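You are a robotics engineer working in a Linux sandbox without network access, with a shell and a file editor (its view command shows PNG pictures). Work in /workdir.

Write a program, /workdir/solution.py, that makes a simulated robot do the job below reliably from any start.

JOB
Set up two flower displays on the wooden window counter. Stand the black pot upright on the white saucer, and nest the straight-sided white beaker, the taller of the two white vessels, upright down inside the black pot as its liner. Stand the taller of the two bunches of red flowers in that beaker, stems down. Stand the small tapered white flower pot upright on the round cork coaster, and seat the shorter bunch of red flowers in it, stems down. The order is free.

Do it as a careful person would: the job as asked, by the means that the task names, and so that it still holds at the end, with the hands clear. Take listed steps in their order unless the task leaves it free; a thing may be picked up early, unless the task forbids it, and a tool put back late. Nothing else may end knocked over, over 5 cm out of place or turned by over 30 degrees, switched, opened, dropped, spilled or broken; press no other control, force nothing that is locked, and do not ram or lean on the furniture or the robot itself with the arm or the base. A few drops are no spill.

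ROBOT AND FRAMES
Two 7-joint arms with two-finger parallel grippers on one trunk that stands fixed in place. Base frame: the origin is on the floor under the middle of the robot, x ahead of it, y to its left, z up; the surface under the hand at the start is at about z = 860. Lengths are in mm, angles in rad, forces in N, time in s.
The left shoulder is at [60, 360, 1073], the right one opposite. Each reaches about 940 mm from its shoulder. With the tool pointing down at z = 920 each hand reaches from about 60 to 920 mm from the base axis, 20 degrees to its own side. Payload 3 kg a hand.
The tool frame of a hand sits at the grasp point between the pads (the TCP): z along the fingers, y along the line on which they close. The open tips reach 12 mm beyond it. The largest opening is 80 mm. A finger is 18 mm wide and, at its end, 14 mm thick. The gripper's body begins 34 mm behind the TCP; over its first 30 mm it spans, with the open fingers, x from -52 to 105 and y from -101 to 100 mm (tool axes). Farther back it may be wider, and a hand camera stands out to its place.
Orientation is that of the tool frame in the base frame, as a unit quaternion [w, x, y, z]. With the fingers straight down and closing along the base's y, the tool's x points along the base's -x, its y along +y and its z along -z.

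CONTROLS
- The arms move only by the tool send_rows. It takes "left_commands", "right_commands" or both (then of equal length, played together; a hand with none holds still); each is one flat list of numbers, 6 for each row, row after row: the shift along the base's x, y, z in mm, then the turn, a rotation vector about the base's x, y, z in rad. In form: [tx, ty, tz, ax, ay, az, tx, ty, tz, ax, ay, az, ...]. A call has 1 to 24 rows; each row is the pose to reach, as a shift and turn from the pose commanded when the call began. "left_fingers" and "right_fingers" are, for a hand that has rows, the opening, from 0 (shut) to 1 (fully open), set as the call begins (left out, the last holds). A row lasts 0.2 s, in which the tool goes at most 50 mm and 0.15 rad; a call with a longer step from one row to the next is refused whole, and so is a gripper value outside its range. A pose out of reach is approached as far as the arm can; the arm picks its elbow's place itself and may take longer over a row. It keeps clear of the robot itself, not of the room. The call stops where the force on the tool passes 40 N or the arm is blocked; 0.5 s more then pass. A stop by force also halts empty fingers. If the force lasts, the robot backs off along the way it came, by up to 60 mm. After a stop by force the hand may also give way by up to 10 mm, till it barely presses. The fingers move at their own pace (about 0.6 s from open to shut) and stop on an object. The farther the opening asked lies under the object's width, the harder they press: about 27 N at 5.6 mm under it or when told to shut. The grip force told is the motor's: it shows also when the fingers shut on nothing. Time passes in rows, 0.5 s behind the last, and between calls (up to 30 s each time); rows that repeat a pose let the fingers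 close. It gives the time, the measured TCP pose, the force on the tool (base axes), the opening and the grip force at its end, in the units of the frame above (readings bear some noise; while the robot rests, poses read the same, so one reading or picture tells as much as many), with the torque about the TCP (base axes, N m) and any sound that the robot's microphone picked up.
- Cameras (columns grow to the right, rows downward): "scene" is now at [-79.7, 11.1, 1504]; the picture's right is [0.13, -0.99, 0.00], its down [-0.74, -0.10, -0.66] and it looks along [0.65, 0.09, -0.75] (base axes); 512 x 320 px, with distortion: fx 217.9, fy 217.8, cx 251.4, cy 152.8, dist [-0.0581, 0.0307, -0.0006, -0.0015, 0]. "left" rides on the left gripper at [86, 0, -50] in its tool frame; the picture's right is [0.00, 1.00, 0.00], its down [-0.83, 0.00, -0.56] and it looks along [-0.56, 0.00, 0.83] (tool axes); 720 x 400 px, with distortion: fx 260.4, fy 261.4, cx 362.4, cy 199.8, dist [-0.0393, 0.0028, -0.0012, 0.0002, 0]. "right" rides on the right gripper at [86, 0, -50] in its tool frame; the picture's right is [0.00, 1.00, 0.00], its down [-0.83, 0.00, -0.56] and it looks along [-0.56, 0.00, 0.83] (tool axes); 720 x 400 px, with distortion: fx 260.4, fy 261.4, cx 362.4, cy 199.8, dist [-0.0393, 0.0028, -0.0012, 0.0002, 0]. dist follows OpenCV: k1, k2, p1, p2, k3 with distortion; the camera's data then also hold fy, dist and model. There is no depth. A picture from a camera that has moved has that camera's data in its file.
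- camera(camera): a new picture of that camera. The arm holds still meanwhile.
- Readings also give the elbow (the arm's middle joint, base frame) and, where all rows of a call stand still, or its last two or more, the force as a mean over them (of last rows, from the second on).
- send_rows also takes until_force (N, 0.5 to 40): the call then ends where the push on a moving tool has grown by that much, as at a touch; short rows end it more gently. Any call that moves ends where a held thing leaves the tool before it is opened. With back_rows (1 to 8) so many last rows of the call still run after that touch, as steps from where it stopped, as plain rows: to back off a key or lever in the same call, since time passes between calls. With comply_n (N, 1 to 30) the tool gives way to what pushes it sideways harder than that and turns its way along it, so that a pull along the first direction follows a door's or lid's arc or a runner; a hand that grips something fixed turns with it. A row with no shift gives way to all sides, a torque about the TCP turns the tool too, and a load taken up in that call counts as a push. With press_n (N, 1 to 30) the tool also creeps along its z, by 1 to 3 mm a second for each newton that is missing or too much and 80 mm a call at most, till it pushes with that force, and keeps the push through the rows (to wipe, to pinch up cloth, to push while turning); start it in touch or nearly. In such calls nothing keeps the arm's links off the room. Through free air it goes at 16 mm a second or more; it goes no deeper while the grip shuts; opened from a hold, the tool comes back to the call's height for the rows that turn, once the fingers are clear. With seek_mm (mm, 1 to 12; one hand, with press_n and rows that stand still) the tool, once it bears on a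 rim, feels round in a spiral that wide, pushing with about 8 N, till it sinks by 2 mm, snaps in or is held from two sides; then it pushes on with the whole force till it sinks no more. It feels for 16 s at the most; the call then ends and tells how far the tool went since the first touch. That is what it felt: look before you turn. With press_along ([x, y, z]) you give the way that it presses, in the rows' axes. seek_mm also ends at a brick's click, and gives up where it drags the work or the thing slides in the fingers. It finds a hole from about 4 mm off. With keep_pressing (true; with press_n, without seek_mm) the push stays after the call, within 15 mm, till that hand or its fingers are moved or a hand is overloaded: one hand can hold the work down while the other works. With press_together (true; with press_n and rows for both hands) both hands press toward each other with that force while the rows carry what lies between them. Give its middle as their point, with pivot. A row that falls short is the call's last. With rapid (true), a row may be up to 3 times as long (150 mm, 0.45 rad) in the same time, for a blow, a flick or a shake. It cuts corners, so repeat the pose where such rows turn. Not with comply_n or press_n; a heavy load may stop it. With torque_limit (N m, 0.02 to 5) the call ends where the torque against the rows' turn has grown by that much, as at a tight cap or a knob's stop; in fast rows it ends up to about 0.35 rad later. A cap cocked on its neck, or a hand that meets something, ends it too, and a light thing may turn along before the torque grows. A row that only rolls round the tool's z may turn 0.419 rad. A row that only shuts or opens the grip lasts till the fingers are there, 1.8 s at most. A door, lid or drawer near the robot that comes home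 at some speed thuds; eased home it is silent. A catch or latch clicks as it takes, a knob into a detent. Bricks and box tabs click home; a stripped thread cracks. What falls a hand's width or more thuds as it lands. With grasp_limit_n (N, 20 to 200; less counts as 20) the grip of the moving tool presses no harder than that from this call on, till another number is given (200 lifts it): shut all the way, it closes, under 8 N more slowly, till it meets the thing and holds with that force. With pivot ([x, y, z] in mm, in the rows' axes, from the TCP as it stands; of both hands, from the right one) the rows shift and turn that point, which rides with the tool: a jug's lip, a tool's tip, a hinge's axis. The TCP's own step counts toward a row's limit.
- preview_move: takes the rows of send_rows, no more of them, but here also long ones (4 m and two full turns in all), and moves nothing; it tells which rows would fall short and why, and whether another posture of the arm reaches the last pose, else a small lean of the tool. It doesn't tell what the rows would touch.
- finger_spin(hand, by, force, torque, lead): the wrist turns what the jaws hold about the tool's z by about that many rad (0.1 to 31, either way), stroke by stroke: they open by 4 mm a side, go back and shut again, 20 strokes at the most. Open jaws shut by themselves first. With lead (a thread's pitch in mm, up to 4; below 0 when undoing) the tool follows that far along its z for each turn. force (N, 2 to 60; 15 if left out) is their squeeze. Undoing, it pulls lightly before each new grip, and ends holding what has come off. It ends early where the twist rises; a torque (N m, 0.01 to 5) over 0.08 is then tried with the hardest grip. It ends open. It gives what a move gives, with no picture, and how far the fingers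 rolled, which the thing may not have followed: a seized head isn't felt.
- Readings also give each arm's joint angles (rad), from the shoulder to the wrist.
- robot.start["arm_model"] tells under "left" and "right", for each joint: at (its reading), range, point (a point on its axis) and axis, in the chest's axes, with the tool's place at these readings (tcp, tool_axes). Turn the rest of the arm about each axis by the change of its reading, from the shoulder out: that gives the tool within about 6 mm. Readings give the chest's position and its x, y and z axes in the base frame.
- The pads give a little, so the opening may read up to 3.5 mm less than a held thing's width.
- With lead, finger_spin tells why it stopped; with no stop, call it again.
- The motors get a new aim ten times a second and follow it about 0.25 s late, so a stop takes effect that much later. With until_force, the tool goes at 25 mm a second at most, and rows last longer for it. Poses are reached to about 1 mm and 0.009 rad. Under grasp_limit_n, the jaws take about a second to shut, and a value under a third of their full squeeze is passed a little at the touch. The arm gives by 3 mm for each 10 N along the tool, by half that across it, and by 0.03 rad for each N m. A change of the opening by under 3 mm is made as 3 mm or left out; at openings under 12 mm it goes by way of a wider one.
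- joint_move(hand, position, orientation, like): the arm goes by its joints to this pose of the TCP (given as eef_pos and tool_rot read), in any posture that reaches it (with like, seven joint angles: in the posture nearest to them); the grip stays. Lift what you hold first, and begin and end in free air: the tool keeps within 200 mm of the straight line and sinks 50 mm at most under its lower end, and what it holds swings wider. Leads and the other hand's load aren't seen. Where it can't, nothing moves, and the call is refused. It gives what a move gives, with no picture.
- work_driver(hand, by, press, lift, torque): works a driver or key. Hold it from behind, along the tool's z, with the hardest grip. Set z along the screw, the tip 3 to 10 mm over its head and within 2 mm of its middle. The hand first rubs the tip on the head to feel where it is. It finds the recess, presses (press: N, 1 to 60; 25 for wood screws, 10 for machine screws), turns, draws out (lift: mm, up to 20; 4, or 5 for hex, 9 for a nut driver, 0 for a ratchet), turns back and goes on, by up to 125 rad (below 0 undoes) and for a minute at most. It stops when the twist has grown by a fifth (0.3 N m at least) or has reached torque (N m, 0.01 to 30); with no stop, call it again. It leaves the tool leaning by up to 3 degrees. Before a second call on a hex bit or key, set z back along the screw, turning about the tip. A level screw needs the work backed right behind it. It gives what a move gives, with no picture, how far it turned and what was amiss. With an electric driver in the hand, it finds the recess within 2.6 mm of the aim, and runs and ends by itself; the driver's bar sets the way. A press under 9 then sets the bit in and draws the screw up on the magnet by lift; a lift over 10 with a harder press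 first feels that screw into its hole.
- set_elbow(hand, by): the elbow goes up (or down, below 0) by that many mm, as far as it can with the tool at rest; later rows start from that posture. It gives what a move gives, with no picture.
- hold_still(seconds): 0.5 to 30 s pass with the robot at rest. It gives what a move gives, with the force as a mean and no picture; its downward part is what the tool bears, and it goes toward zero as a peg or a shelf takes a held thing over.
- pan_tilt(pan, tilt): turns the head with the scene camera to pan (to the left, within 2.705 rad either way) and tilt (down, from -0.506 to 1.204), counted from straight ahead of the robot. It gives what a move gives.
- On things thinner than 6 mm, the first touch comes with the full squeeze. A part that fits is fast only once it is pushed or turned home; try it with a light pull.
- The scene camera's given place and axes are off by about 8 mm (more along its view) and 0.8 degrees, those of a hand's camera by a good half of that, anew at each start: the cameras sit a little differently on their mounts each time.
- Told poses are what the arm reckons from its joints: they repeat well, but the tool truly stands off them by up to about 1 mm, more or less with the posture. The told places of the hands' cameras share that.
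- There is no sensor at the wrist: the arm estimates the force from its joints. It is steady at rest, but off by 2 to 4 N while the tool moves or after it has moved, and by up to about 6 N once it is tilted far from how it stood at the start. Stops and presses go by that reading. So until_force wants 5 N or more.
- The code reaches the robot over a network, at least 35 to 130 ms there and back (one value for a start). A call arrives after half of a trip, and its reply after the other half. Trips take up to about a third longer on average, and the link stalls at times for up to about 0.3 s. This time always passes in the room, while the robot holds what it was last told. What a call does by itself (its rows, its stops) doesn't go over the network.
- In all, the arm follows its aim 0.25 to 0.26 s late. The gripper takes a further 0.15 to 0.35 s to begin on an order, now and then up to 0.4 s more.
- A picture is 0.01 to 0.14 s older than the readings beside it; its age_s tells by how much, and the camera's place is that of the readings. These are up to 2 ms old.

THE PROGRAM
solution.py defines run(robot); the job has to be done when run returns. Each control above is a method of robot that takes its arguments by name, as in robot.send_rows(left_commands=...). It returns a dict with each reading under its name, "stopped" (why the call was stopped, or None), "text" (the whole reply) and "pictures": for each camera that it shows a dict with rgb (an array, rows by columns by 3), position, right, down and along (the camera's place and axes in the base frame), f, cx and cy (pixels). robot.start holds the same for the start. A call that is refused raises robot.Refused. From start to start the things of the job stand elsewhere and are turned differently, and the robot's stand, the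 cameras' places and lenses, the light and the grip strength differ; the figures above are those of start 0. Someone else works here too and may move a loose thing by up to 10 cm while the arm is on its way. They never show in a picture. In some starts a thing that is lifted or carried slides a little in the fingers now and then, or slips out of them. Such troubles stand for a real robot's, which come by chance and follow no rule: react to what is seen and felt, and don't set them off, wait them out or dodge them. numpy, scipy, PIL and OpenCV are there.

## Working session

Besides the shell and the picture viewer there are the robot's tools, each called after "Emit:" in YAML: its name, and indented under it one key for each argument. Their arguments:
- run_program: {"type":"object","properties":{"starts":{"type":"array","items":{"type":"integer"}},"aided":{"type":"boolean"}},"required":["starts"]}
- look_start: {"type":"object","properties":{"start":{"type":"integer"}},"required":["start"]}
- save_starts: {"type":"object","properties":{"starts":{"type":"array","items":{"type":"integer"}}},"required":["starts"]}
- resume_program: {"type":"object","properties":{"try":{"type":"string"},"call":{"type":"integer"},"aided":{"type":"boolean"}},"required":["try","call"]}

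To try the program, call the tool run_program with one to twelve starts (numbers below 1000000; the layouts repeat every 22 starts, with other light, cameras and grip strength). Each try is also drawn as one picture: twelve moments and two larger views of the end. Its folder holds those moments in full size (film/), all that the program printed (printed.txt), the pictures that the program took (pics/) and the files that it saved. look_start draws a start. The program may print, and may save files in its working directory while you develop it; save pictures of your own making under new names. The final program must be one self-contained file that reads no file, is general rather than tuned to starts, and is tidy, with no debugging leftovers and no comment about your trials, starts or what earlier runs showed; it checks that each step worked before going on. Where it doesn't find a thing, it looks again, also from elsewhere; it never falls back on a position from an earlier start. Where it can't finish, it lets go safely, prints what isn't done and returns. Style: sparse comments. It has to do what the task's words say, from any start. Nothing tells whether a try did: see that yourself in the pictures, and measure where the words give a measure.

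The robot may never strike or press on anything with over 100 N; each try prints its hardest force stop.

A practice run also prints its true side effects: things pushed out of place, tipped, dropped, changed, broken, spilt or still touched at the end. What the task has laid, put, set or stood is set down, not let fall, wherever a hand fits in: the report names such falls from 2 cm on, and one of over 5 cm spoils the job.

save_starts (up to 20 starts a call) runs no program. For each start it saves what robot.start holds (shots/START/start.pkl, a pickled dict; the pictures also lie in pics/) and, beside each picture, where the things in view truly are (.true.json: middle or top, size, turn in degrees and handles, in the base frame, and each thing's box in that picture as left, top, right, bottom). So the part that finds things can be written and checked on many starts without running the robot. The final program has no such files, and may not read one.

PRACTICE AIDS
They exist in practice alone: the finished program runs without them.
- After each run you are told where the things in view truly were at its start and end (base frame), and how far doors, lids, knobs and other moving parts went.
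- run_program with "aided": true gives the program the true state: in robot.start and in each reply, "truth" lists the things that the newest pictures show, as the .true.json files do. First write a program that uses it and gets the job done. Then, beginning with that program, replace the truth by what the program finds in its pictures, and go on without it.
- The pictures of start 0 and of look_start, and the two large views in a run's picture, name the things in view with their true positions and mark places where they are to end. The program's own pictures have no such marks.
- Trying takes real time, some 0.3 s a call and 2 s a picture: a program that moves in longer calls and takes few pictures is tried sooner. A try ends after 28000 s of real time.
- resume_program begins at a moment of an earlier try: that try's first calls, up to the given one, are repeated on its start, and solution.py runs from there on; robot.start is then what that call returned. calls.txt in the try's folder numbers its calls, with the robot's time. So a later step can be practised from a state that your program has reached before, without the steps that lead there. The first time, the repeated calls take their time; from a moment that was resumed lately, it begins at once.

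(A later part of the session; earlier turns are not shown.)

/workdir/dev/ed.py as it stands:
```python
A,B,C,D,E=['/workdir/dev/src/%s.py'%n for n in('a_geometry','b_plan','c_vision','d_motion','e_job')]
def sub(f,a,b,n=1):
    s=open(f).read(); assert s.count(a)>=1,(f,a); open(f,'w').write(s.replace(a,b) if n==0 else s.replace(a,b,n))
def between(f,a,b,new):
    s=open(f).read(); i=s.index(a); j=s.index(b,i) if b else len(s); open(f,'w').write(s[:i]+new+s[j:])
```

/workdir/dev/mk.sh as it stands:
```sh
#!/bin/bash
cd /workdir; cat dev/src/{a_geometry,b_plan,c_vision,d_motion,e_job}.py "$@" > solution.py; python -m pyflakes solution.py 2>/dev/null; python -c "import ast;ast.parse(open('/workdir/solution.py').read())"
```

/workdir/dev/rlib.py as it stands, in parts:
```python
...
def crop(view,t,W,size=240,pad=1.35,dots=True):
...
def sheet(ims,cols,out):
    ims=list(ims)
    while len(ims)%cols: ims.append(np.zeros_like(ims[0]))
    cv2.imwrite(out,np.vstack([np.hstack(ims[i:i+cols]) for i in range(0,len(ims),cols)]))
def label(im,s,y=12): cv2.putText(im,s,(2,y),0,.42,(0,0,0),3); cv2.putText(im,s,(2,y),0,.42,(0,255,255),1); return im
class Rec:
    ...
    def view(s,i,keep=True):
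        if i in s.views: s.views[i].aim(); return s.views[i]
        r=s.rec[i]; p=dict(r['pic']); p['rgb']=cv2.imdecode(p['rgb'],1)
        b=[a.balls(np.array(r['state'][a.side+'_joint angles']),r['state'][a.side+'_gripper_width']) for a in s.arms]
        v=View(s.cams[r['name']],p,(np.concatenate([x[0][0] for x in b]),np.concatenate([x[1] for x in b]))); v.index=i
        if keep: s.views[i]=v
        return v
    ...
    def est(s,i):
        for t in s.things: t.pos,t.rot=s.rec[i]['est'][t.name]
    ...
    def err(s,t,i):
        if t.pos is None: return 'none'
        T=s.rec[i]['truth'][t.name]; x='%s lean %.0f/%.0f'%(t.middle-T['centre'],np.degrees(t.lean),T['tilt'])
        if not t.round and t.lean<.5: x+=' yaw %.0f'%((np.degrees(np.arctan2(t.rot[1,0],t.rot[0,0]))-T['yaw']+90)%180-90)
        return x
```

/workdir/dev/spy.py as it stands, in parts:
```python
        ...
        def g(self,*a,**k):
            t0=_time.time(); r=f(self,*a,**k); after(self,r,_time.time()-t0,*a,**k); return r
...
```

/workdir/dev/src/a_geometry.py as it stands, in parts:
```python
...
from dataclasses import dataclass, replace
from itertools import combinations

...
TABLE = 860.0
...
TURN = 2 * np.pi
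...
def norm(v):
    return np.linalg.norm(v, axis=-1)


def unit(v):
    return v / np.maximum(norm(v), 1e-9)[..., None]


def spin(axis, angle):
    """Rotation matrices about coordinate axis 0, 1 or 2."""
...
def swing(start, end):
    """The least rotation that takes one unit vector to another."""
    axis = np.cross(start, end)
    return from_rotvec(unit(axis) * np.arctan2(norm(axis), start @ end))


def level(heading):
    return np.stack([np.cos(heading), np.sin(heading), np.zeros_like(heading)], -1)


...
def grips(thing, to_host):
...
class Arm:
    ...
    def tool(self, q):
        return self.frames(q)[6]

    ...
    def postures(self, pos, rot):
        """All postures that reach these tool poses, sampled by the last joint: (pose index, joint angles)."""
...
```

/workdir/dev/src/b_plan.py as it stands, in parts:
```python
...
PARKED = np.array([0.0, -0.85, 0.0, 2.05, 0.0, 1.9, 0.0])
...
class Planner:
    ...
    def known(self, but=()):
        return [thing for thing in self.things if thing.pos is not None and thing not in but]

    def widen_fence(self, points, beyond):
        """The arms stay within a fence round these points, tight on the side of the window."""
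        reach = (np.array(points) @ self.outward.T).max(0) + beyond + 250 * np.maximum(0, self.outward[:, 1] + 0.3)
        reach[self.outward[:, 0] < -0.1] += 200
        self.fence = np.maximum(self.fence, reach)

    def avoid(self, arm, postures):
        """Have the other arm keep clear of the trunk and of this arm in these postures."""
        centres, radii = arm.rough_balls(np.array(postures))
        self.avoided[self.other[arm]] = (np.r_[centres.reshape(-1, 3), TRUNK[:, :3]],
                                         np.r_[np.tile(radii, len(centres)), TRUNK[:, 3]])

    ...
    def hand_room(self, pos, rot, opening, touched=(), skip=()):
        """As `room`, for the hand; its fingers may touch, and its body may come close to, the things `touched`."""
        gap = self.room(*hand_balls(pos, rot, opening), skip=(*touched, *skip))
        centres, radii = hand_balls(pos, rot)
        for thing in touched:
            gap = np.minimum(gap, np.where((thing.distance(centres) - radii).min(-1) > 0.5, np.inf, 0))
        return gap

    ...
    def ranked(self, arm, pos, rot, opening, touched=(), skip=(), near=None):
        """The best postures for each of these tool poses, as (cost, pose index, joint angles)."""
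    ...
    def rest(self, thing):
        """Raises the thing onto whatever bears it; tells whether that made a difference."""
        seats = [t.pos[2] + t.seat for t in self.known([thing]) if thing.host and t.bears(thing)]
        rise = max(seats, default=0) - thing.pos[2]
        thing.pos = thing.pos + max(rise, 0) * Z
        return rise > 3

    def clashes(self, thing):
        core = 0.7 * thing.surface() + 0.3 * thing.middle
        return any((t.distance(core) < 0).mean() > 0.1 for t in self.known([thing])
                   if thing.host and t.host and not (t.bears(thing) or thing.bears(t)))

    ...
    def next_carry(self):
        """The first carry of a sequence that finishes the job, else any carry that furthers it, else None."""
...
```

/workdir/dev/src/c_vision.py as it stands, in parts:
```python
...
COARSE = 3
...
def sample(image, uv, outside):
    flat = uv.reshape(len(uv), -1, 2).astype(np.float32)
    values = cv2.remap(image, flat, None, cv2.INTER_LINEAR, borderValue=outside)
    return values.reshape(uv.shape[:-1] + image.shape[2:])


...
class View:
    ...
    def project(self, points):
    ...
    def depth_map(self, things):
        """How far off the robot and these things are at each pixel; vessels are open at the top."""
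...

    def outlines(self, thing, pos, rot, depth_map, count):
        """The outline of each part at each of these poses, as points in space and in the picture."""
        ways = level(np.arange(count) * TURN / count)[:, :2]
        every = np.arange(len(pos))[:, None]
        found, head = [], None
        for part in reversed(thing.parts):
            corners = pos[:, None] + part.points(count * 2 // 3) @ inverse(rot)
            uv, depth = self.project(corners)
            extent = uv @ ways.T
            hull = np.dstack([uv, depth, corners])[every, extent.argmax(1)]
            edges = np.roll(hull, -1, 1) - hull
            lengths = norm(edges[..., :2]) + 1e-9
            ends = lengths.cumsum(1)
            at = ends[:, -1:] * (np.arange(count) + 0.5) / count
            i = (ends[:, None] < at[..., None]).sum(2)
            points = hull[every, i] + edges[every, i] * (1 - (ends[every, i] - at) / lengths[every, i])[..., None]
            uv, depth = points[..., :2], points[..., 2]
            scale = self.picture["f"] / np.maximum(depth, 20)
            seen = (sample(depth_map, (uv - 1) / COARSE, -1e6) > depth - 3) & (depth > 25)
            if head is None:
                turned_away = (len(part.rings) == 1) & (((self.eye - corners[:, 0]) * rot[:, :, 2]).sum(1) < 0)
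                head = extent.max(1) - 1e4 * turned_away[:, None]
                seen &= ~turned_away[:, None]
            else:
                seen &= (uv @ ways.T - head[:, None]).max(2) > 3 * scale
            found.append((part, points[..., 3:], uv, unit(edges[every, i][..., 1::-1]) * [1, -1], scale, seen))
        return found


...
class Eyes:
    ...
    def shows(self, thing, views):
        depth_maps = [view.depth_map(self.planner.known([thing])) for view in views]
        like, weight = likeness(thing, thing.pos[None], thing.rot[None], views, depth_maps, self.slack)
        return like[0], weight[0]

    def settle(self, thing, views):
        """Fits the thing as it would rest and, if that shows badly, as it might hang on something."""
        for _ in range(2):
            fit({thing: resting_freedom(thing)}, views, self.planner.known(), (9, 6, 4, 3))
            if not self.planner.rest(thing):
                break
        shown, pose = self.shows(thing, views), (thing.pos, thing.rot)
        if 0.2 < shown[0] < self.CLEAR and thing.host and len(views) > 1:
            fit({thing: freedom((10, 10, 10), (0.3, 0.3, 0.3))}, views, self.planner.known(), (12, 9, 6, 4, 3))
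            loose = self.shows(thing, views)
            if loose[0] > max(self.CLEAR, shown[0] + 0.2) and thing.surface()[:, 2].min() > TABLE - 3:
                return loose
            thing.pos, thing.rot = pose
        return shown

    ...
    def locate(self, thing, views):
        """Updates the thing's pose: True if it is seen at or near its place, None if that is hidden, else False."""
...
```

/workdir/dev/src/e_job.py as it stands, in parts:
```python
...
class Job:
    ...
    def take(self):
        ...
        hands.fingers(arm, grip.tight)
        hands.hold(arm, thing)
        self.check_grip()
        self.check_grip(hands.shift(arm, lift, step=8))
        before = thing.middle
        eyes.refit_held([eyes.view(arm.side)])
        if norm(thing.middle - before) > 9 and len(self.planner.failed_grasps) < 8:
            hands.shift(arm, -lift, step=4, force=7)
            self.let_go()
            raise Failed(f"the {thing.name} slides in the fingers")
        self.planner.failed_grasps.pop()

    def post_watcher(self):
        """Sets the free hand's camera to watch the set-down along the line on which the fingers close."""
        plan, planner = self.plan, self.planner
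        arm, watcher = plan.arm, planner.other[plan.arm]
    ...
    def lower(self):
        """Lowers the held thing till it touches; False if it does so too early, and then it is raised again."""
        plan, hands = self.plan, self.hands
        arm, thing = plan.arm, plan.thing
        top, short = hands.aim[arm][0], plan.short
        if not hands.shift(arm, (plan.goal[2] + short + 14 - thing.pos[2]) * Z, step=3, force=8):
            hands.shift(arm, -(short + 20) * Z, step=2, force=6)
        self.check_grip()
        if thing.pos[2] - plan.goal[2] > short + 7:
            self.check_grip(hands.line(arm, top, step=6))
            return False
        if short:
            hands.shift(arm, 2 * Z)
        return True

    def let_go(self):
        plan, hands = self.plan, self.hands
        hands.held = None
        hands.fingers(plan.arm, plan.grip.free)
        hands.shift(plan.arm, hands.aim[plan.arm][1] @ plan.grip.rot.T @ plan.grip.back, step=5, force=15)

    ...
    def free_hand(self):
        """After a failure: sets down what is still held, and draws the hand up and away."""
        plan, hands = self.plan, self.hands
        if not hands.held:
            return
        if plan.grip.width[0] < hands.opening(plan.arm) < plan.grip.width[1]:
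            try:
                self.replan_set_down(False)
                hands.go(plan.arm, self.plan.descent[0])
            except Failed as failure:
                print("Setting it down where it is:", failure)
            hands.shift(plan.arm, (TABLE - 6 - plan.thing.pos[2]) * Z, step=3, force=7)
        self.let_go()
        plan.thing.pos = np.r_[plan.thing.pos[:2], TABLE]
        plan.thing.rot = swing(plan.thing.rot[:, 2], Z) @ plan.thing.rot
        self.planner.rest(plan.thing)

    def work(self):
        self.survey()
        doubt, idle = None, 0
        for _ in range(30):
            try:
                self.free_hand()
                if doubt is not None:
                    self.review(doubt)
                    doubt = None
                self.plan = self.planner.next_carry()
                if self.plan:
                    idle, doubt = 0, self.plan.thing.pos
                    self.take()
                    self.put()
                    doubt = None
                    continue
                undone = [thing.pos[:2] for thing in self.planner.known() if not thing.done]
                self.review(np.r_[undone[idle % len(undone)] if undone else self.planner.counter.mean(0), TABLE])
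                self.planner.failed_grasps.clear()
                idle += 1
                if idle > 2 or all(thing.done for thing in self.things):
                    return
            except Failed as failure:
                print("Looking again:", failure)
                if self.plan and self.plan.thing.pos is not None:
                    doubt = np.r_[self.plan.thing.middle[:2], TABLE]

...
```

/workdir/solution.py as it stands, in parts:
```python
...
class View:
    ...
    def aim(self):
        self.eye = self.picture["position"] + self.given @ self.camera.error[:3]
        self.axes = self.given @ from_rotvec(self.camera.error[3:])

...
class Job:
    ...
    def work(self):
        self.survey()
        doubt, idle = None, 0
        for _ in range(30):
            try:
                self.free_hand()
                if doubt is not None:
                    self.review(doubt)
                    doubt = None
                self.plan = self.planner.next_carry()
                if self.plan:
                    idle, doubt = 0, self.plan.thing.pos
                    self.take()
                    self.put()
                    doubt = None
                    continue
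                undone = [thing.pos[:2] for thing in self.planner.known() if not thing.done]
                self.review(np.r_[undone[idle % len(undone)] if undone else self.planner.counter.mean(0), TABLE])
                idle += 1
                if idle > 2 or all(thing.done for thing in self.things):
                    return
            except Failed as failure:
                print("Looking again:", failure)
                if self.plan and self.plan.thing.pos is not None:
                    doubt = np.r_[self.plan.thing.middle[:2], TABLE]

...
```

View /workdir/dev/m.png

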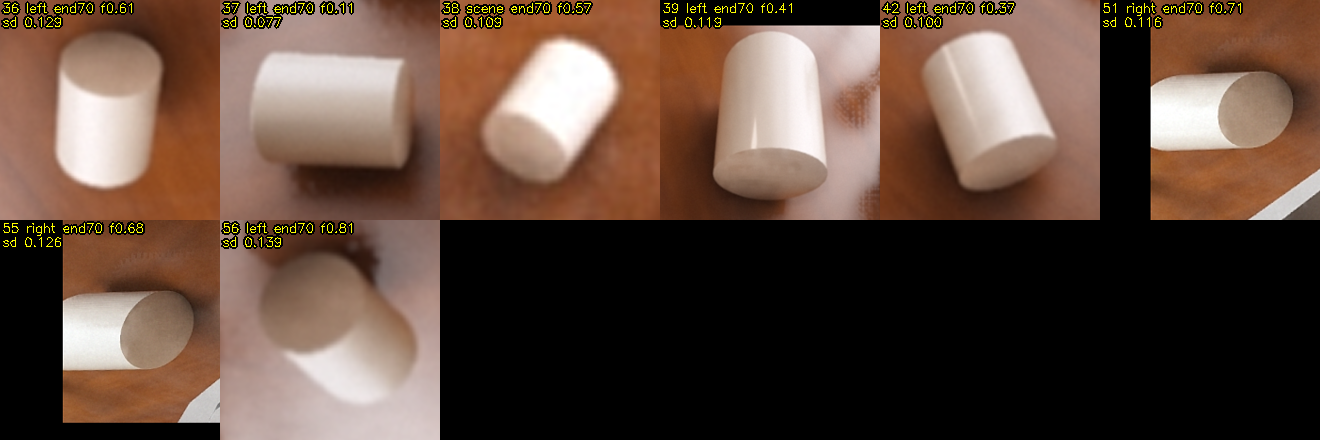

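```bash
cd /workdir/dev; export OMP_NUM_THREADS=1; grep -l "small pot.*lean 8[0-9]/8" ../runs/*/log.txt; cat > t14.py <<'E'
from rlib import *
ims=[]
for a in sys.argv[1:]:
    a,name=a.split(':'); name={'s':'small pot','b':'beaker'}[name]
    R=Rec(a); t=R.T[name]
    for n,c in R.cams.items(): c.error=R.rec[-1]['cams'][n]
    last=[]
    for i in range(12,min(len(R),130)):
        if R.rec[i]['truth'][name]['tilt']<60 or R.rec[i]['held']==name: continue
        j=next((j for j in range(i,len(R)) if R.rec[j]['est'][name][0] is not None and abs(R.rec[j]['est'][name][1][2,2])<.5),None)
        if j is None: continue
        R.est(j); v=R.view(i,False)
        if any(norm(v.eye-e)<40 for e in last): continue
        last.append(v.eye)
        l,w=R.eyes.settle(t,[v])
        if w<.5 or l<.5: continue
        for (end,r),sg in zip(t.parts[0].rings,(-1,1)):
            c=t.pos+end*t.rot[:,2]; f=unit(v.eye-c)@t.rot[:,2]*sg
            if f>.1:
                disc=np.concatenate([k*r*level(np.arange(12)*TURN/12) for k in(.3,.55,.75)])@t.rot.T
                x=sample(v.log_rgb,v.project(c+disc)[0][None],np.nan)[0]
                sl=(x-x.mean(0)).T@disc[:,2]/(disc[:,2]**2).sum()*r
                ims.append(label(label(crop(v,t,R.things,220,1.3,False),'%d %s end%d f%.2f'%(i,R.rec[i]['name'],end,f)),'%s'%sl,26))
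sheet(ims,6,'m.png')
E
python t14.py 021_start10:b $(grep -l "small pot.*lean 8[0-9]/8" ../runs/*/log.txt | cut -d/ -f3 | sed 's/$/:s/')
```

```text
../runs/019_start19/log.txt
../runs/020_start18/log.txt
```

View /workdir/dev/m.png

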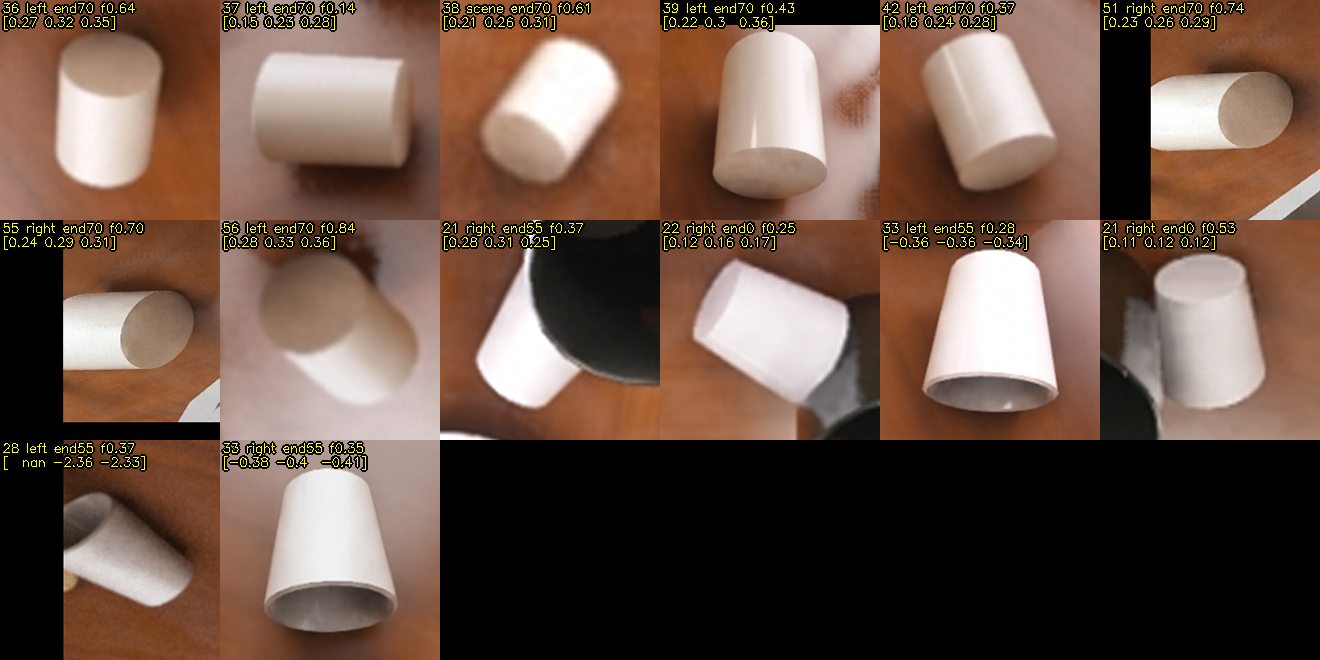

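```bash
cd /workdir/dev; export OMP_NUM_THREADS=1; python - <<'E'
from ed import *
sub(C,'''    def settle(self, thing, views):''','''    def tell_ends(self, thing, views):
        """A lying beaker has one outline either way round, but its foot is lit best at the top, its mouth at the bottom."""
        disc = np.concatenate([radius * level(np.arange(12) * TURN / 12) for radius in (10, 19)]) @ thing.rot.T
        axis, reversed_by = thing.rot[:, 2], 0
        for view, side in product(views, (1, -1)):
            end = thing.middle + side * axis * thing.height / 2
            facing = unit(view.eye - end) @ axis
            uv, depth = view.project(end + disc[None])
            if side * facing > 0.2 and view.in_sight(uv, depth, view.depth_map(self.planner.known([thing]))).all():
                reversed_by += facing * sample(view.log_rgb, uv, 0)[0, :, 1] @ disc[:, 2]
        if reversed_by > 0:
            thing.pos, thing.rot = thing.pos + axis * thing.height, thing.rot @ spin(0, np.pi)

    def settle(self, thing, views):''')
sub(C,'''        shown, pose = self.shows(thing, views), (thing.pos, thing.rot)
''','''        if thing.name == "beaker" and thing.lean > 1.2:
            self.tell_ends(thing, views)
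        shown, pose = self.shows(thing, views), (thing.pos, thing.rot)
''')
sub(C,'''    def outlines(self, thing,''','''    @staticmethod
    def in_sight(uv, depth, depth_map):
        return (sample(depth_map, (uv - 1) / COARSE, -1e6) > depth - 3) & (depth > 25)

    def outlines(self, thing,''')
sub(C,"seen = (sample(depth_map, (uv - 1) / COARSE, -1e6) > depth - 3) & (depth > 25)","seen = self.in_sight(uv, depth, depth_map)")
sub(A,"from itertools import combinations","from itertools import combinations, product")
between(E,'''        self.let_go()
        plan.thing.pos = np.r_[plan.thing.pos[:2], TABLE]''','    def work(','''        self.let_go()
        thing.pos, thing.rot = np.r_[thing.pos[:2], TABLE], swing(thing.rot[:, 2], Z) @ thing.rot
        self.planner.rest(thing)
        if self.planner.clashes(thing):
            thing.pos = None

''')
sub(E,'''        plan, hands = self.plan, self.hands
        if not hands.held:
            return
''','''        plan, hands, thing = self.plan, self.hands, self.hands.held
        if not thing:
            return
''')
sub(E,"(TABLE - 6 - plan.thing.pos[2])","(TABLE - 6 - thing.pos[2])")
E
cat > t15.py <<'E'
from rlib import *
R=Rec('021_start10'); t=R.T['beaker']; R.eyes.slack=1.5
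for n,c in R.cams.items(): c.error=R.rec[-1]['cams'][n]
for idx in([36,37,38],[39],[42,43,44],[45]):
    R.est(42); print(t.rot[:,2],R.eyes.locate(t,[R.view(i) for i in idx]),t.rot[:,2],R.err(t,44))
R=Rec('021_start3'); R.est(len(R)-1); t=R.T['tall bunch']; P=R.planner
print(t.pos,t.rot,[(o.name,o.pos) for o in R.things])
P.widen_fence([t.pos for t in R.things],175); P.widen_fence([a.shoulder for a in R.arms]+[a.tool(PARKED)[0][0] for a in R.arms],160); P.counter=np.array([t.pos[:2] for t in R.things])
for a in R.arms: P.avoid(a,[PARKED])
G=grips(t,True); pos=t.pos+np.array([g.pos for g in G])@t.rot.T; rot=t.rot@np.array([g.rot for g in G])
hr=P.hand_room(pos,rot,80,[t]); print('hand ok',(hr>6).sum(),[(rot[i,:,2],round(hr[i])) for i in np.flatnonzero(hr>6)[::6]])
for a in R.arms: print(a.side,len(a.postures(pos[hr>6],rot[hr>6])[0]),[(round(c,1),i) for c,i,q in P.ranked(a,pos,rot,80,[t])][:8])
print(P.next_carry())
E
python t15.py
```

```text
[-0.91  0.42 -0.06] True [ 0.91 -0.42  0.03] [ 2.25 -1.93 -0.14] lean 88/90
[-0.91  0.42 -0.06] True [ 0.9  -0.42  0.06] [ 4.72 -5.81 -2.18] lean 87/90
[-0.91  0.42 -0.06] True [ 0.91 -0.42  0.01] [ 2.27 -1.75  0.3 ] lean 89/90
[-0.91  0.42 -0.06] True [ 0.91 -0.42  0.07] [ 2.7  -4.1  -3.34] lean 86/90
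[ 882.79 -245.1   874.41] [[-0.85 -0.01  0.53]
 [ 0.52 -0.19  0.83]
 [ 0.09  0.98  0.17]] [('saucer', array([ 707.52, -150.85,  860.01])), ('coaster', array([ 341.7 , -181.83,  859.98])), ('small pot', array([ 337.79, -180.86,  865.98])), ('black pot', array([ 710.92, -147.31,  866.02])), ('beaker', array([ 712.93, -148.62,  871.01])), ('short bunch', array([ 337.57, -179.74,  870.68])), ('tall bunch', array([ 882.79, -245.1 ,  874.41]))]
hand ok 22 [(array([ 0.37, -0.2 , -0.91]), 7), (array([ 0.17, -0.05, -0.98]), 19), (array([-0.05,  0.09, -1.  ]), 23), (array([-0.27,  0.21, -0.94]), 11)]
left 0 []
right 0 []
None
```

```bash
cd /workdir/dev; export OMP_NUM_THREADS=1; (python tplan.py 0 1 2 3 4 5 6 7 8 9 10 > o1.txt 2>&1 & python tplan.py 11 12 13 14 15 16 17 18 19 20 21 > o2.txt 2>&1; wait); cat o1.txt o2.txt
```

```text
0 small r c0.5 l0 r111 2s/5 | black l c0.3 l8 r111 0s/4 | beake l c0.1 l0 r131 0s/3 | short l c0.2 l0 r111 0s/2 | tall  l c1.2 l83 r222 0s/1
1 small r c0.4 l0 r131 2s/5 | black r c0.2 l8 r111 2s/4 | beake r c0.1 l0 r121 2s/3 | short r c4.0 l46 r121 0s/2 | tall  r c1.7 l83 r222 0s/1
2 small r c0.4 l0 r111 1s/5 | black r c0.4 l8 r131 0s/4 | beake r c0.2 l0 r131 0s/3 | short l c0.3 l14 r121 0s/2 | tall  r c4.0 l83 r223 3s/1
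3 small r c1.2 l0 r111 6s/32 | short l c3.0 l46 r131 3s/26 | tall * r c1.5 l83 r222 1s/14 | black r c0.3 l8 r131 0s/3 | beake r c0.1 l0 r131 0s/2 | tall  r c0.9 l83 r232 0s/1
4 small r c0.4 l17 r111 9s/31 | short r c1.7 l29 r111 4s/25 | tall * r c2.3 l83 r212 2s/13 | black r c0.2 l8 r131 0s/3 | beake r c0.1 l0 r131 0s/2 | tall  r c0.9 l83 r222 0s/1
5 small l c0.3 l0 r111 1s/5 | black r c0.2 l8 r121 1s/4 | beake l c0.0 l0 r131 0s/3 | short l c0.5 l14 r111 0s/2 | tall  r c1.3 l83 r221 0s/1
6 small r c0.5 l0 r111 2s/5 | black r c0.1 l8 r121 1s/4 | beake r c0.2 l0 r121 0s/3 | short l c1.0 l29 r131 0s/2 | tall  r c1.4 l83 r222 2s/1
7 small r c0.2 l0 r111 7s/31 | short l c1.9 l37 r131 6s/25 | tall * r c1.7 l83 r222 2s/13 | black l c0.1 l8 r121 1s/3 | beake l c0.4 l0 r121 1s/2 | tall  l c0.7 l83 r131 0s/1
8 small l c1.8 l32 r121 0s/5 | black r c0.3 l8 r121 0s/4 | beake r c0.3 l0 r121 0s/3 | short l c0.2 l0 r111 0s/2 | tall  l c2.2 l83 r222 0s/1
9 small r c0.8 l0 r111 2s/5 | black r c0.1 l8 r121 1s/4 | beake r c0.3 l0 r121 0s/3 | short l c0.4 l14 r131 0s/2 | tall  r c1.6 l83 r222 0s/1
10 small r c0.3 l0 r121 1s/5 | black l c0.1 l8 r131 0s/4 | beake l c0.1 l0 r131 0s/3 | short l c3.1 l46 r121 0s/2 | tall  l c0.9 l83 r121 0s/1
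11 small r c0.4 l0 r131 1s/5 | black r c0.2 l8 r111 1s/4 | beake l c0.1 l0 r121 0s/3 | short l c1.5 l14 r121 0s/2 | tall  r c1.4 l83 r222 0s/1
12 small r c0.3 l0 r111 3s/31 | short l c1.1 l14 r131 2s/25 | tall * r c1.8 l83 r222 1s/13 | black r c0.4 l19 r131 0s/3 | beake r c0.3 l0 r131 0s/2 | tall  r c1.2 l83 r232 0s/1
13 small r c0.8 l17 r111 1s/5 | black r c0.1 l8 r131 1s/4 | beake r c0.1 l0 r131 0s/3 | short r c1.0 l14 r111 0s/2 | tall  r c1.5 l83 r212 0s/1
14 small r c0.4 l0 r111 0s/5 | black l c0.3 l8 r111 0s/4 | beake l c0.1 l0 r121 0s/3 | short l c1.9 l37 r131 0s/2 | tall  r c1.4 l83 r221 0s/1
15 small r c0.3 l0 r111 7s/31 | short l c1.5 l29 r121 4s/25 | tall * r c2.1 l83 r222 3s/13 | black r c0.2 l8 r131 1s/3 | beake r c0.9 l14 r131 1s/2 | tall  l c1.0 l83 r131 0s/1
16 small r c0.3 l17 r111 1s/5 | black r c0.2 l8 r121 1s/4 | beake r c0.3 l0 r121 0s/3 | short l c0.8 l29 r111 0s/2 | tall  r c1.0 l83 r222 0s/1
17 small r c0.4 l0 r111 3s/27 | short l c3.5 l29 r131 2s/23 | tall * r c1.7 l83 r222 1s/16 | black r c0.1 l8 r131 0s/3 | beake l c2.6 l34 r131 0s/2 | tall  r c0.8 l83 r222 0s/1
18 small r c0.3 l0 r121 14s/17 | black r c0.7 l8 r111 11s/13 | short l c3.1 l37 r121 10s/10 | beake* r c0.2 l0 r111 8s/8 | beake r c2.0 l26 r131 1s/2 | tall  r c1.6 l83 r332 1s/1
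19 small r c0.8 l0 r121 2s/5 | black r c0.1 l8 r111 0s/4 | beake r c0.0 l0 r131 0s/3 | short r c3.8 l46 r121 0s/2 | tall  r c1.1 l83 r222 1s/1
20 small r c1.6 l17 r111 4s/5 | black r c0.1 l8 r121 0s/4 | beake r c0.2 l0 r121 0s/3 | short l c0.2 l0 r121 0s/2 | tall  r c2.1 l83 r222 0s/1
21 small r c0.2 l0 r111 5s/34 | short l c1.1 l29 r121 4s/25 | tall * r c2.5 l83 r222 2s/13 | black r c0.1 l8 r121 1s/3 | beake r c0.4 l14 r121 0s/2 | tall  l c1.0 l83 r221 0s/1
```

```bash
cd /workdir/dev; cat > drop.py <<'E'

# ---- development: let the held thing fall once
import os as _os
_DROPS={0:('beaker',1,(0,.9)),9:('beaker',1,(0,-.9)),10:('beaker',1,None),11:('beaker',1,(-.9,0)),13:('black pot',1,(0,1.)),14:('black pot',1,(-1.,0)),
        16:('black pot',1,(0,-1.)),5:('tall bunch',1,None),20:('tall bunch',1,None),12:('tall bunch',1,None),8:('small pot',1,(0,.9)),2:('short bunch',0,None)}
_D={'n':0,'done':False}
def hook(job,c,k,r):
    st=int(_os.getcwd().split('start')[-1].split('_')[0]); h=job.hands
    if _D['done'] or st not in _DROPS or not h.held or h.held.name!=_DROPS[st][0]: return
    side=h.holder.side
    if c=='joint_move' and k['hand']==side: _D['n']+=1
    elif c!='camera': return
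    if _D['n']>=_DROPS[st][1] or (_D['n'] and c=='camera'):
        _D['done']=True; g=job.plan.grip; tilt=_DROPS[st][2]
        print('   !!INJECT drop',h.held.name,'foot',h.held.pos)
        rows=lambda m:(np.arange(1,11)[:,None]*np.array(m)/10).ravel().tolist()
        if tilt: h.robot.send_rows(**{side+'_commands':rows([0,0,20,*tilt,0])})
        h.robot.send_rows(**{side+'_commands':[0.0]*6,side+'_fingers':max(g.free,60*(h.held.name=='black pot'))/80})
        h.robot.hold_still(seconds=1.5)
        if tilt: h.robot.send_rows(**{side+'_commands':rows([0,0,0,-tilt[0],-tilt[1],0])})
        q=h.robot.send_rows(**{side+'_commands':[0.0]*6,side+'_fingers':g.tight/80})
        h.state.update(q); h.aim[h.holder]=h.tool(h.holder)
        if c=='joint_move': r['stopped']='the held thing left the tool (injected)'
E
cd ..; dev/mk.sh dev/spy.py dev/drop.py; sed -i 's/for _ in range(30):/for _ in range(18):/' solution.py
```

```text
(no output)
```

Emit:
run_program:
  starts: [0,9,10,11,13,14,16,5,20,12,8,2]
  aided: true

```text
start 0: the program ran to its end; ended at 369 s after 256 calls; force stops 0; side effects: none; picture: runs/022_start0/film.png
truly, at the start (base frame, mm): flower pot middle [352.0, 159.0, 903.0], turned 95.0 degrees; saucer middle [591.0, 107.0, 870.0], turned 174.0 degrees; beaker middle [486.0, 244.0, 895.0], turned 43.0 degrees; bunch of flowers middle [771.0, -39.0, 945.0], turned -83.0 degrees; shelf cup top [486.0, 244.0, 864.0], turned 43.0 degrees; flower pot middle [565.0, -200.0, 888.0], turned -159.0 degrees; coaster middle [391.0, -186.0, 863.0], turned 170.0 degrees; bunch of flowers middle [781.0, 252.0, 910.0], turned 145.0 degrees; flowers red pot top [565.0, -200.0, 865.0], turned -159.0 degrees
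truly, at the end (base frame, mm): flower pot middle [592.0, 106.0, 909.0], turned 143.0 degrees; saucer middle [591.0, 107.0, 870.0], turned 174.0 degrees; beaker middle [593.0, 106.0, 906.0], turned -8.0 degrees; flowers yellow pot top [592.0, 106.0, 871.0], turned 143.0 degrees; bunch of flowers middle [591.0, 102.0, 960.0], turned -80.0 degrees; flower pot middle [391.0, -186.0, 894.0], turned -144.0 degrees; coaster middle [391.0, -186.0, 863.0], turned 170.0 degrees; bunch of flowers middle [389.0, -186.0, 920.0], turned 102.0 degrees; flowers red pot top [391.0, -186.0, 871.0], turned -144.0 degrees

start 9: the program ran to its end; ended at 518 s after 363 calls; force stops 0; side effects: shelf cup was dropped, not set down; picture: runs/022_start9/film.png
truly, at the start (base frame, mm): flower pot middle [472.0, -73.0, 903.0], turned -176.0 degrees; saucer middle [615.0, -224.0, 870.0], turned 4.0 degrees; beaker middle [629.0, 143.0, 895.0], turned -97.0 degrees; flowers yellow pot top [472.0, -73.0, 865.0], turned -176.0 degrees; bunch of flowers middle [867.0, -198.0, 945.0], turned -157.0 degrees; shelf cup top [629.0, 143.0, 864.0], turned -97.0 degrees; flower pot middle [700.0, -390.0, 888.0], turned -90.0 degrees; coaster middle [388.0, -235.0, 863.0], turned -114.0 degrees; bunch of flowers middle [850.0, 122.0, 910.0], turned -44.0 degrees; flowers red pot top [700.0, -390.0, 865.0], turned -90.0 degrees
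truly, at the end (base frame, mm): flower pot middle [612.0, -223.0, 909.0], turned 159.0 degrees; saucer middle [613.0, -223.0, 870.0], turned 3.0 degrees; beaker middle [611.0, -226.0, 906.0], turned -142.0 degrees; flowers yellow pot top [612.0, -223.0, 871.0], turned 159.0 degrees; bunch of flowers middle [610.0, -225.0, 960.0], turned 155.0 degrees; shelf cup top [611.0, -226.0, 875.0], turned -142.0 degrees; flower pot middle [387.0, -235.0, 894.0], turned -59.0 degrees; coaster middle [388.0, -235.0, 863.0], turned -114.0 degrees; bunch of flowers middle [387.0, -235.0, 920.0], turned -99.0 degrees; flowers red pot top [387.0, -235.0, 871.0], turned -59.0 degrees

start 10: the program ran to its end; ended at 393 s after 272 calls; force stops 0; side effects: none; picture: runs/022_start10/film.png
truly, at the start (base frame, mm): flower pot middle [579.0, 231.0, 903.0], turned -52.0 degrees; saucer middle [546.0, -79.0, 870.0], turned -40.0 degrees; beaker middle [542.0, 111.0, 895.0], turned 17.0 degrees; flowers yellow pot top [579.0, 231.0, 865.0], turned -52.0 degrees; bunch of flowers middle [738.0, -178.0, 945.0], turned -21.0 degrees; shelf cup top [542.0, 111.0, 864.0], turned 17.0 degrees; flower pot middle [499.0, -236.0, 888.0], turned -75.0 degrees; coaster middle [410.0, 118.0, 863.0], turned 40.0 degrees; bunch of flowers middle [937.0, 96.0, 910.0], turned 130.0 degrees; flowers red pot top [499.0, -236.0, 865.0], turned -75.0 degrees
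truly, at the end (base frame, mm): flower pot middle [549.0, -80.0, 909.0], turned -79.0 degrees; saucer middle [546.0, -79.0, 870.0], turned -40.0 degrees; beaker middle [549.0, -81.0, 906.0], turned -37.0 degrees; bunch of flowers middle [552.0, -77.0, 960.0], turned -56.0 degrees; flower pot middle [410.0, 119.0, 894.0], turned -28.0 degrees; coaster middle [410.0, 118.0, 863.0], turned 40.0 degrees; bunch of flowers middle [410.0, 121.0, 920.0], turned 7.0 degrees; flowers red pot top [410.0, 119.0, 871.0], turned -28.0 degrees

start 11: the program ran to its end; ended at 383 s after 272 calls; force stops 0; side effects: none; picture: runs/022_start11/film.png
truly, at the start (base frame, mm): flower pot middle [445.0, -146.0, 903.0], turned 82.0 degrees; saucer middle [611.0, -16.0, 870.0], turned -99.0 degrees; beaker middle [743.0, 201.0, 895.0], turned 79.0 degrees; flowers yellow pot top [445.0, -146.0, 865.0], turned 82.0 degrees; bunch of flowers middle [868.0, -200.0, 945.0], turned -100.0 degrees; shelf cup top [743.0, 201.0, 864.0], turned 79.0 degrees; flower pot middle [559.0, -226.0, 888.0], turned -136.0 degrees; coaster middle [356.0, 86.0, 863.0], turned 9.0 degrees; bunch of flowers middle [813.0, 57.0, 910.0], turned 78.0 degrees; flowers red pot top [559.0, -226.0, 865.0], turned -136.0 degrees
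truly, at the end (base frame, mm): flower pot middle [609.0, -13.0, 909.0], turned 89.0 degrees; saucer middle [611.0, -16.0, 870.0], turned -99.0 degrees; beaker middle [605.0, -9.0, 906.0], turned 70.0 degrees; bunch of flowers middle [601.0, -6.0, 962.0], turned -33.0 degrees; flower pot middle [354.0, 87.0, 894.0], turned -107.0 degrees; coaster middle [356.0, 86.0, 863.0], turned 9.0 degrees; bunch of flowers middle [354.0, 89.0, 920.0], turned 18.0 degrees; flowers red pot top [354.0, 87.0, 871.0], turned -107.0 degrees

start 13: the program ran to its end; ended at 321 s after 225 calls; force stops 0; side effects: flowers yellow pot was dropped, not set down; flower pot was let fall 15 cm into its place; picture: runs/022_start13/film.png
truly, at the start (base frame, mm): flower pot middle [449.0, 83.0, 903.0], turned -5.0 degrees; saucer middle [599.0, -198.0, 870.0], turned -159.0 degrees; beaker middle [635.0, -32.0, 895.0], turned 19.0 degrees; flowers yellow pot top [449.0, 83.0, 865.0], turned -5.0 degrees; bunch of flowers middle [938.0, -120.0, 945.0], turned -26.0 degrees; shelf cup top [635.0, -32.0, 864.0], turned 19.0 degrees; flower pot middle [360.0, -391.0, 888.0], turned -145.0 degrees; coaster middle [346.0, -79.0, 863.0], turned 178.0 degrees; bunch of flowers middle [777.0, -138.0, 910.0], turned 113.0 degrees; flowers red pot top [360.0, -391.0, 865.0], turned -145.0 degrees
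truly, at the end (base frame, mm): flower pot middle [598.0, -201.0, 909.0], turned -57.0 degrees; saucer middle [595.0, -202.0, 870.0], turned -159.0 degrees; beaker middle [597.0, -202.0, 906.0], turned 1.0 degrees; bunch of flowers middle [601.0, -193.0, 962.0], turned -12.0 degrees; flower pot middle [348.0, -79.0, 894.0], turned -145.0 degrees; coaster middle [346.0, -79.0, 863.0], turned 178.0 degrees; bunch of flowers middle [347.0, -81.0, 920.0], turned 157.0 degrees

start 14: the program ran to its end; ended at 341 s after 239 calls; force stops 0; side effects: none; picture: runs/022_start14/film.png
truly, at the start (base frame, mm): flower pot middle [410.0, 164.0, 903.0], turned 58.0 degrees; saucer middle [556.0, -72.0, 870.0], turned -167.0 degrees; beaker middle [718.0, 229.0, 895.0], turned 11.0 degrees; bunch of flowers middle [849.0, -92.0, 945.0], turned -12.0 degrees; shelf cup top [718.0, 229.0, 864.0], turned 11.0 degrees; flower pot middle [692.0, -111.0, 888.0], turned -88.0 degrees; coaster middle [401.0, -50.0, 863.0], turned -90.0 degrees; bunch of flowers middle [833.0, 33.0, 910.0], turned 78.0 degrees; flowers red pot top [692.0, -111.0, 865.0], turned -88.0 degrees
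truly, at the end (base frame, mm): flower pot middle [558.0, -73.0, 909.0], turned 37.0 degrees; saucer middle [557.0, -72.0, 870.0], turned -165.0 degrees; beaker middle [559.0, -75.0, 906.0], turned -24.0 degrees; bunch of flowers middle [554.0, -84.0, 962.0], turned -80.0 degrees; flower pot middle [401.0, -53.0, 894.0], turned -56.0 degrees; coaster middle [401.0, -50.0, 863.0], turned -90.0 degrees; bunch of flowers middle [402.0, -54.0, 920.0], turned 4.0 degrees; flowers red pot top [401.0, -53.0, 871.0], turned -56.0 degrees

start 16: the program ran to its end; ended at 498 s after 330 calls; force stops 0; side effects: flowers yellow pot was dropped, not set down; flower pot was let fall 12 cm into its place; picture: runs/022_start16/film.png
truly, at the start (base frame, mm): flower pot middle [369.0, 72.0, 903.0], turned 109.0 degrees; saucer middle [593.0, -404.0, 870.0], turned -118.0 degrees; beaker middle [673.0, 71.0, 895.0], turned 50.0 degrees; bunch of flowers middle [933.0, -299.0, 945.0], turned -148.0 degrees; shelf cup top [673.0, 71.0, 864.0], turned 50.0 degrees; flower pot middle [440.0, -410.0, 888.0], turned 75.0 degrees; coaster middle [447.0, -191.0, 863.0], turned 0.0 degrees; bunch of flowers middle [843.0, -2.0, 910.0], turned -15.0 degrees; flowers red pot top [440.0, -410.0, 865.0], turned 75.0 degrees
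truly, at the end (base frame, mm): flower pot middle [595.0, -403.0, 909.0], turned 39.0 degrees; saucer middle [593.0, -404.0, 870.0], turned -119.0 degrees; beaker middle [595.0, -404.0, 906.0], turned 4.0 degrees; flowers yellow pot top [595.0, -403.0, 871.0], turned 39.0 degrees; bunch of flowers middle [594.0, -398.0, 960.0], turned 138.0 degrees; shelf cup top [595.0, -404.0, 875.0], turned 4.0 degrees; flower pot middle [447.0, -191.0, 894.0], turned 75.0 degrees; coaster middle [447.0, -191.0, 863.0], turned 0.0 degrees; bunch of flowers middle [448.0, -191.0, 920.0], turned -55.0 degrees; flowers red pot top [447.0, -191.0, 871.0], turned 75.0 degrees

start 5: the program ran to its end; ended at 346 s after 233 calls; force stops 0; side effects: none; picture: runs/022_start5/film.png
truly, at the start (base frame, mm): flower pot middle [349.0, 220.0, 903.0], turned -106.0 degrees; saucer middle [576.0, 123.0, 870.0], turned -111.0 degrees; beaker middle [681.0, 267.0, 895.0], turned -98.0 degrees; bunch of flowers middle [916.0, -210.0, 945.0], turned -8.0 degrees; shelf cup top [681.0, 267.0, 864.0], turned -98.0 degrees; flower pot middle [521.0, -47.0, 888.0], turned -172.0 degrees; coaster middle [351.0, -175.0, 863.0], turned 2.0 degrees; bunch of flowers middle [764.0, -42.0, 910.0], turned 0.0 degrees; flowers red pot top [521.0, -47.0, 865.0], turned -172.0 degrees
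truly, at the end (base frame, mm): flower pot middle [579.0, 125.0, 909.0], turned -130.0 degrees; saucer middle [576.0, 123.0, 870.0], turned -111.0 degrees; beaker middle [578.0, 124.0, 906.0], turned -114.0 degrees; flowers yellow pot top [579.0, 125.0, 871.0], turned -130.0 degrees; bunch of flowers middle [916.0, -11.0, 893.0], turned -31.0 degrees; shelf cup top [578.0, 124.0, 875.0], turned -114.0 degrees; flower pot middle [351.0, -177.0, 894.0], turned 155.0 degrees; coaster middle [351.0, -175.0, 863.0], turned 2.0 degrees; bunch of flowers middle [353.0, -178.0, 920.0], turned -46.0 degrees; flowers red pot top [351.0, -177.0, 871.0], turned 155.0 degrees

start 20: the program ran to its end; ended at 355 s after 241 calls; force stops 0; side effects: none; picture: runs/022_start20/film.png
truly, at the start (base frame, mm): flower pot middle [465.0, -36.0, 903.0], turned -159.0 degrees; saucer middle [546.0, -200.0, 870.0], turned -90.0 degrees; beaker middle [754.0, -144.0, 895.0], turned 178.0 degrees; flowers yellow pot top [465.0, -36.0, 865.0], turned -159.0 degrees; bunch of flowers middle [987.0, -302.0, 945.0], turned 114.0 degrees; shelf cup top [754.0, -144.0, 864.0], turned 178.0 degrees; flower pot middle [781.0, -387.0, 888.0], turned -176.0 degrees; coaster middle [378.0, -314.0, 863.0], turned 103.0 degrees; bunch of flowers middle [775.0, 81.0, 910.0], turned 17.0 degrees; flowers red pot top [781.0, -387.0, 865.0], turned -176.0 degrees
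truly, at the end (base frame, mm): flower pot middle [547.0, -200.0, 909.0], turned 168.0 degrees; saucer middle [546.0, -200.0, 870.0], turned -90.0 degrees; beaker middle [547.0, -200.0, 906.0], turned 172.0 degrees; bunch of flowers middle [545.0, -202.0, 960.0], turned -103.0 degrees; flower pot middle [379.0, -314.0, 894.0], turned 168.0 degrees; coaster middle [378.0, -314.0, 863.0], turned 103.0 degrees; bunch of flowers middle [380.0, -315.0, 920.0], turned -38.0 degrees; flowers red pot top [379.0, -314.0, 871.0], turned 168.0 degrees

start 12: the program ran to its end; ended at 361 s after 235 calls; force stops 0; side effects: none; picture: runs/022_start12/film.png
truly, at the start (base frame, mm): flower pot middle [726.0, 120.0, 903.0], turned -112.0 degrees; saucer middle [773.0, -215.0, 870.0], turned -165.0 degrees; beaker middle [751.0, -5.0, 895.0], turned -45.0 degrees; flowers yellow pot top [726.0, 120.0, 865.0], turned -112.0 degrees; bunch of flowers middle [957.0, -235.0, 945.0], turned 109.0 degrees; shelf cup top [751.0, -5.0, 864.0], turned -45.0 degrees; flower pot middle [750.0, -399.0, 888.0], turned -90.0 degrees; coaster middle [471.0, -142.0, 863.0], turned 54.0 degrees; bunch of flowers middle [855.0, 103.0, 910.0], turned -159.0 degrees; flowers red pot top [750.0, -399.0, 865.0], turned -90.0 degrees
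truly, at the end (base frame, mm): flower pot middle [775.0, -217.0, 909.0], turned -117.0 degrees; saucer middle [773.0, -215.0, 870.0], turned -165.0 degrees; beaker middle [775.0, -217.0, 906.0], turned -60.0 degrees; bunch of flowers middle [1170.0, -330.0, 893.0], turned -58.0 degrees; flower pot middle [471.0, -142.0, 894.0], turned -60.0 degrees; coaster middle [471.0, -142.0, 863.0], turned 54.0 degrees; bunch of flowers middle [471.0, -144.0, 920.0], turned -169.0 degrees; flowers red pot top [471.0, -142.0, 871.0], turned -60.0 degrees

start 8: the program ran to its end; ended at 334 s after 231 calls; force stops 0; side effects: none; picture: runs/022_start8/film.png
truly, at the start (base frame, mm): flower pot middle [291.0, 153.0, 903.0], turned 124.0 degrees; saucer middle [662.0, 110.0, 870.0], turned 58.0 degrees; beaker middle [382.0, 240.0, 895.0], turned -37.0 degrees; bunch of flowers middle [971.0, 173.0, 945.0], turned 116.0 degrees; shelf cup top [382.0, 240.0, 864.0], turned -37.0 degrees; flower pot middle [899.0, 41.0, 888.0], turned 48.0 degrees; coaster middle [591.0, -126.0, 863.0], turned -30.0 degrees; bunch of flowers middle [840.0, 439.0, 910.0], turned -150.0 degrees; flowers red pot top [899.0, 41.0, 865.0], turned 48.0 degrees
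truly, at the end (base frame, mm): flower pot middle [664.0, 109.0, 909.0], turned 83.0 degrees; saucer middle [662.0, 110.0, 870.0], turned 58.0 degrees; beaker middle [665.0, 108.0, 906.0], turned -69.0 degrees; flowers yellow pot top [664.0, 109.0, 871.0], turned 83.0 degrees; bunch of flowers middle [658.0, 102.0, 962.0], turned 30.0 degrees; shelf cup top [665.0, 108.0, 875.0], turned -69.0 degrees; flower pot middle [591.0, -126.0, 894.0], turned 34.0 degrees; coaster middle [591.0, -126.0, 863.0], turned -30.0 degrees; bunch of flowers middle [590.0, -127.0, 920.0], turned 163.0 degrees; flowers red pot top [591.0, -126.0, 871.0], turned 34.0 degrees

start 2: the program ran to its end; ended at 331 s after 231 calls; force stops 0; side effects: none; picture: runs/022_start2/film.png
truly, at the start (base frame, mm): flower pot middle [400.0, -119.0, 903.0], turned 0.0 degrees; saucer middle [798.0, -228.0, 870.0], turned 62.0 degrees; beaker middle [583.0, -173.0, 895.0], turned 136.0 degrees; flowers yellow pot top [400.0, -119.0, 865.0], turned 0.0 degrees; bunch of flowers middle [995.0, -345.0, 945.0], turned -150.0 degrees; shelf cup top [583.0, -173.0, 864.0], turned 136.0 degrees; flower pot middle [794.0, -378.0, 888.0], turned 107.0 degrees; coaster middle [486.0, -307.0, 863.0], turned 2.0 degrees; bunch of flowers middle [810.0, 18.0, 910.0], turned 1.0 degrees; flowers red pot top [794.0, -378.0, 865.0], turned 107.0 degrees
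truly, at the end (base frame, mm): flower pot middle [800.0, -230.0, 909.0], turned -56.0 degrees; saucer middle [798.0, -228.0, 870.0], turned 62.0 degrees; beaker middle [799.0, -230.0, 906.0], turned 120.0 degrees; bunch of flowers middle [807.0, -225.0, 962.0], turned -93.0 degrees; flower pot middle [486.0, -307.0, 894.0], turned 120.0 degrees; coaster middle [486.0, -307.0, 863.0], turned 2.0 degrees; bunch of flowers middle [486.0, -307.0, 920.0], turned -44.0 degrees; flowers red pot top [486.0, -307.0, 871.0], turned 120.0 degrees
```

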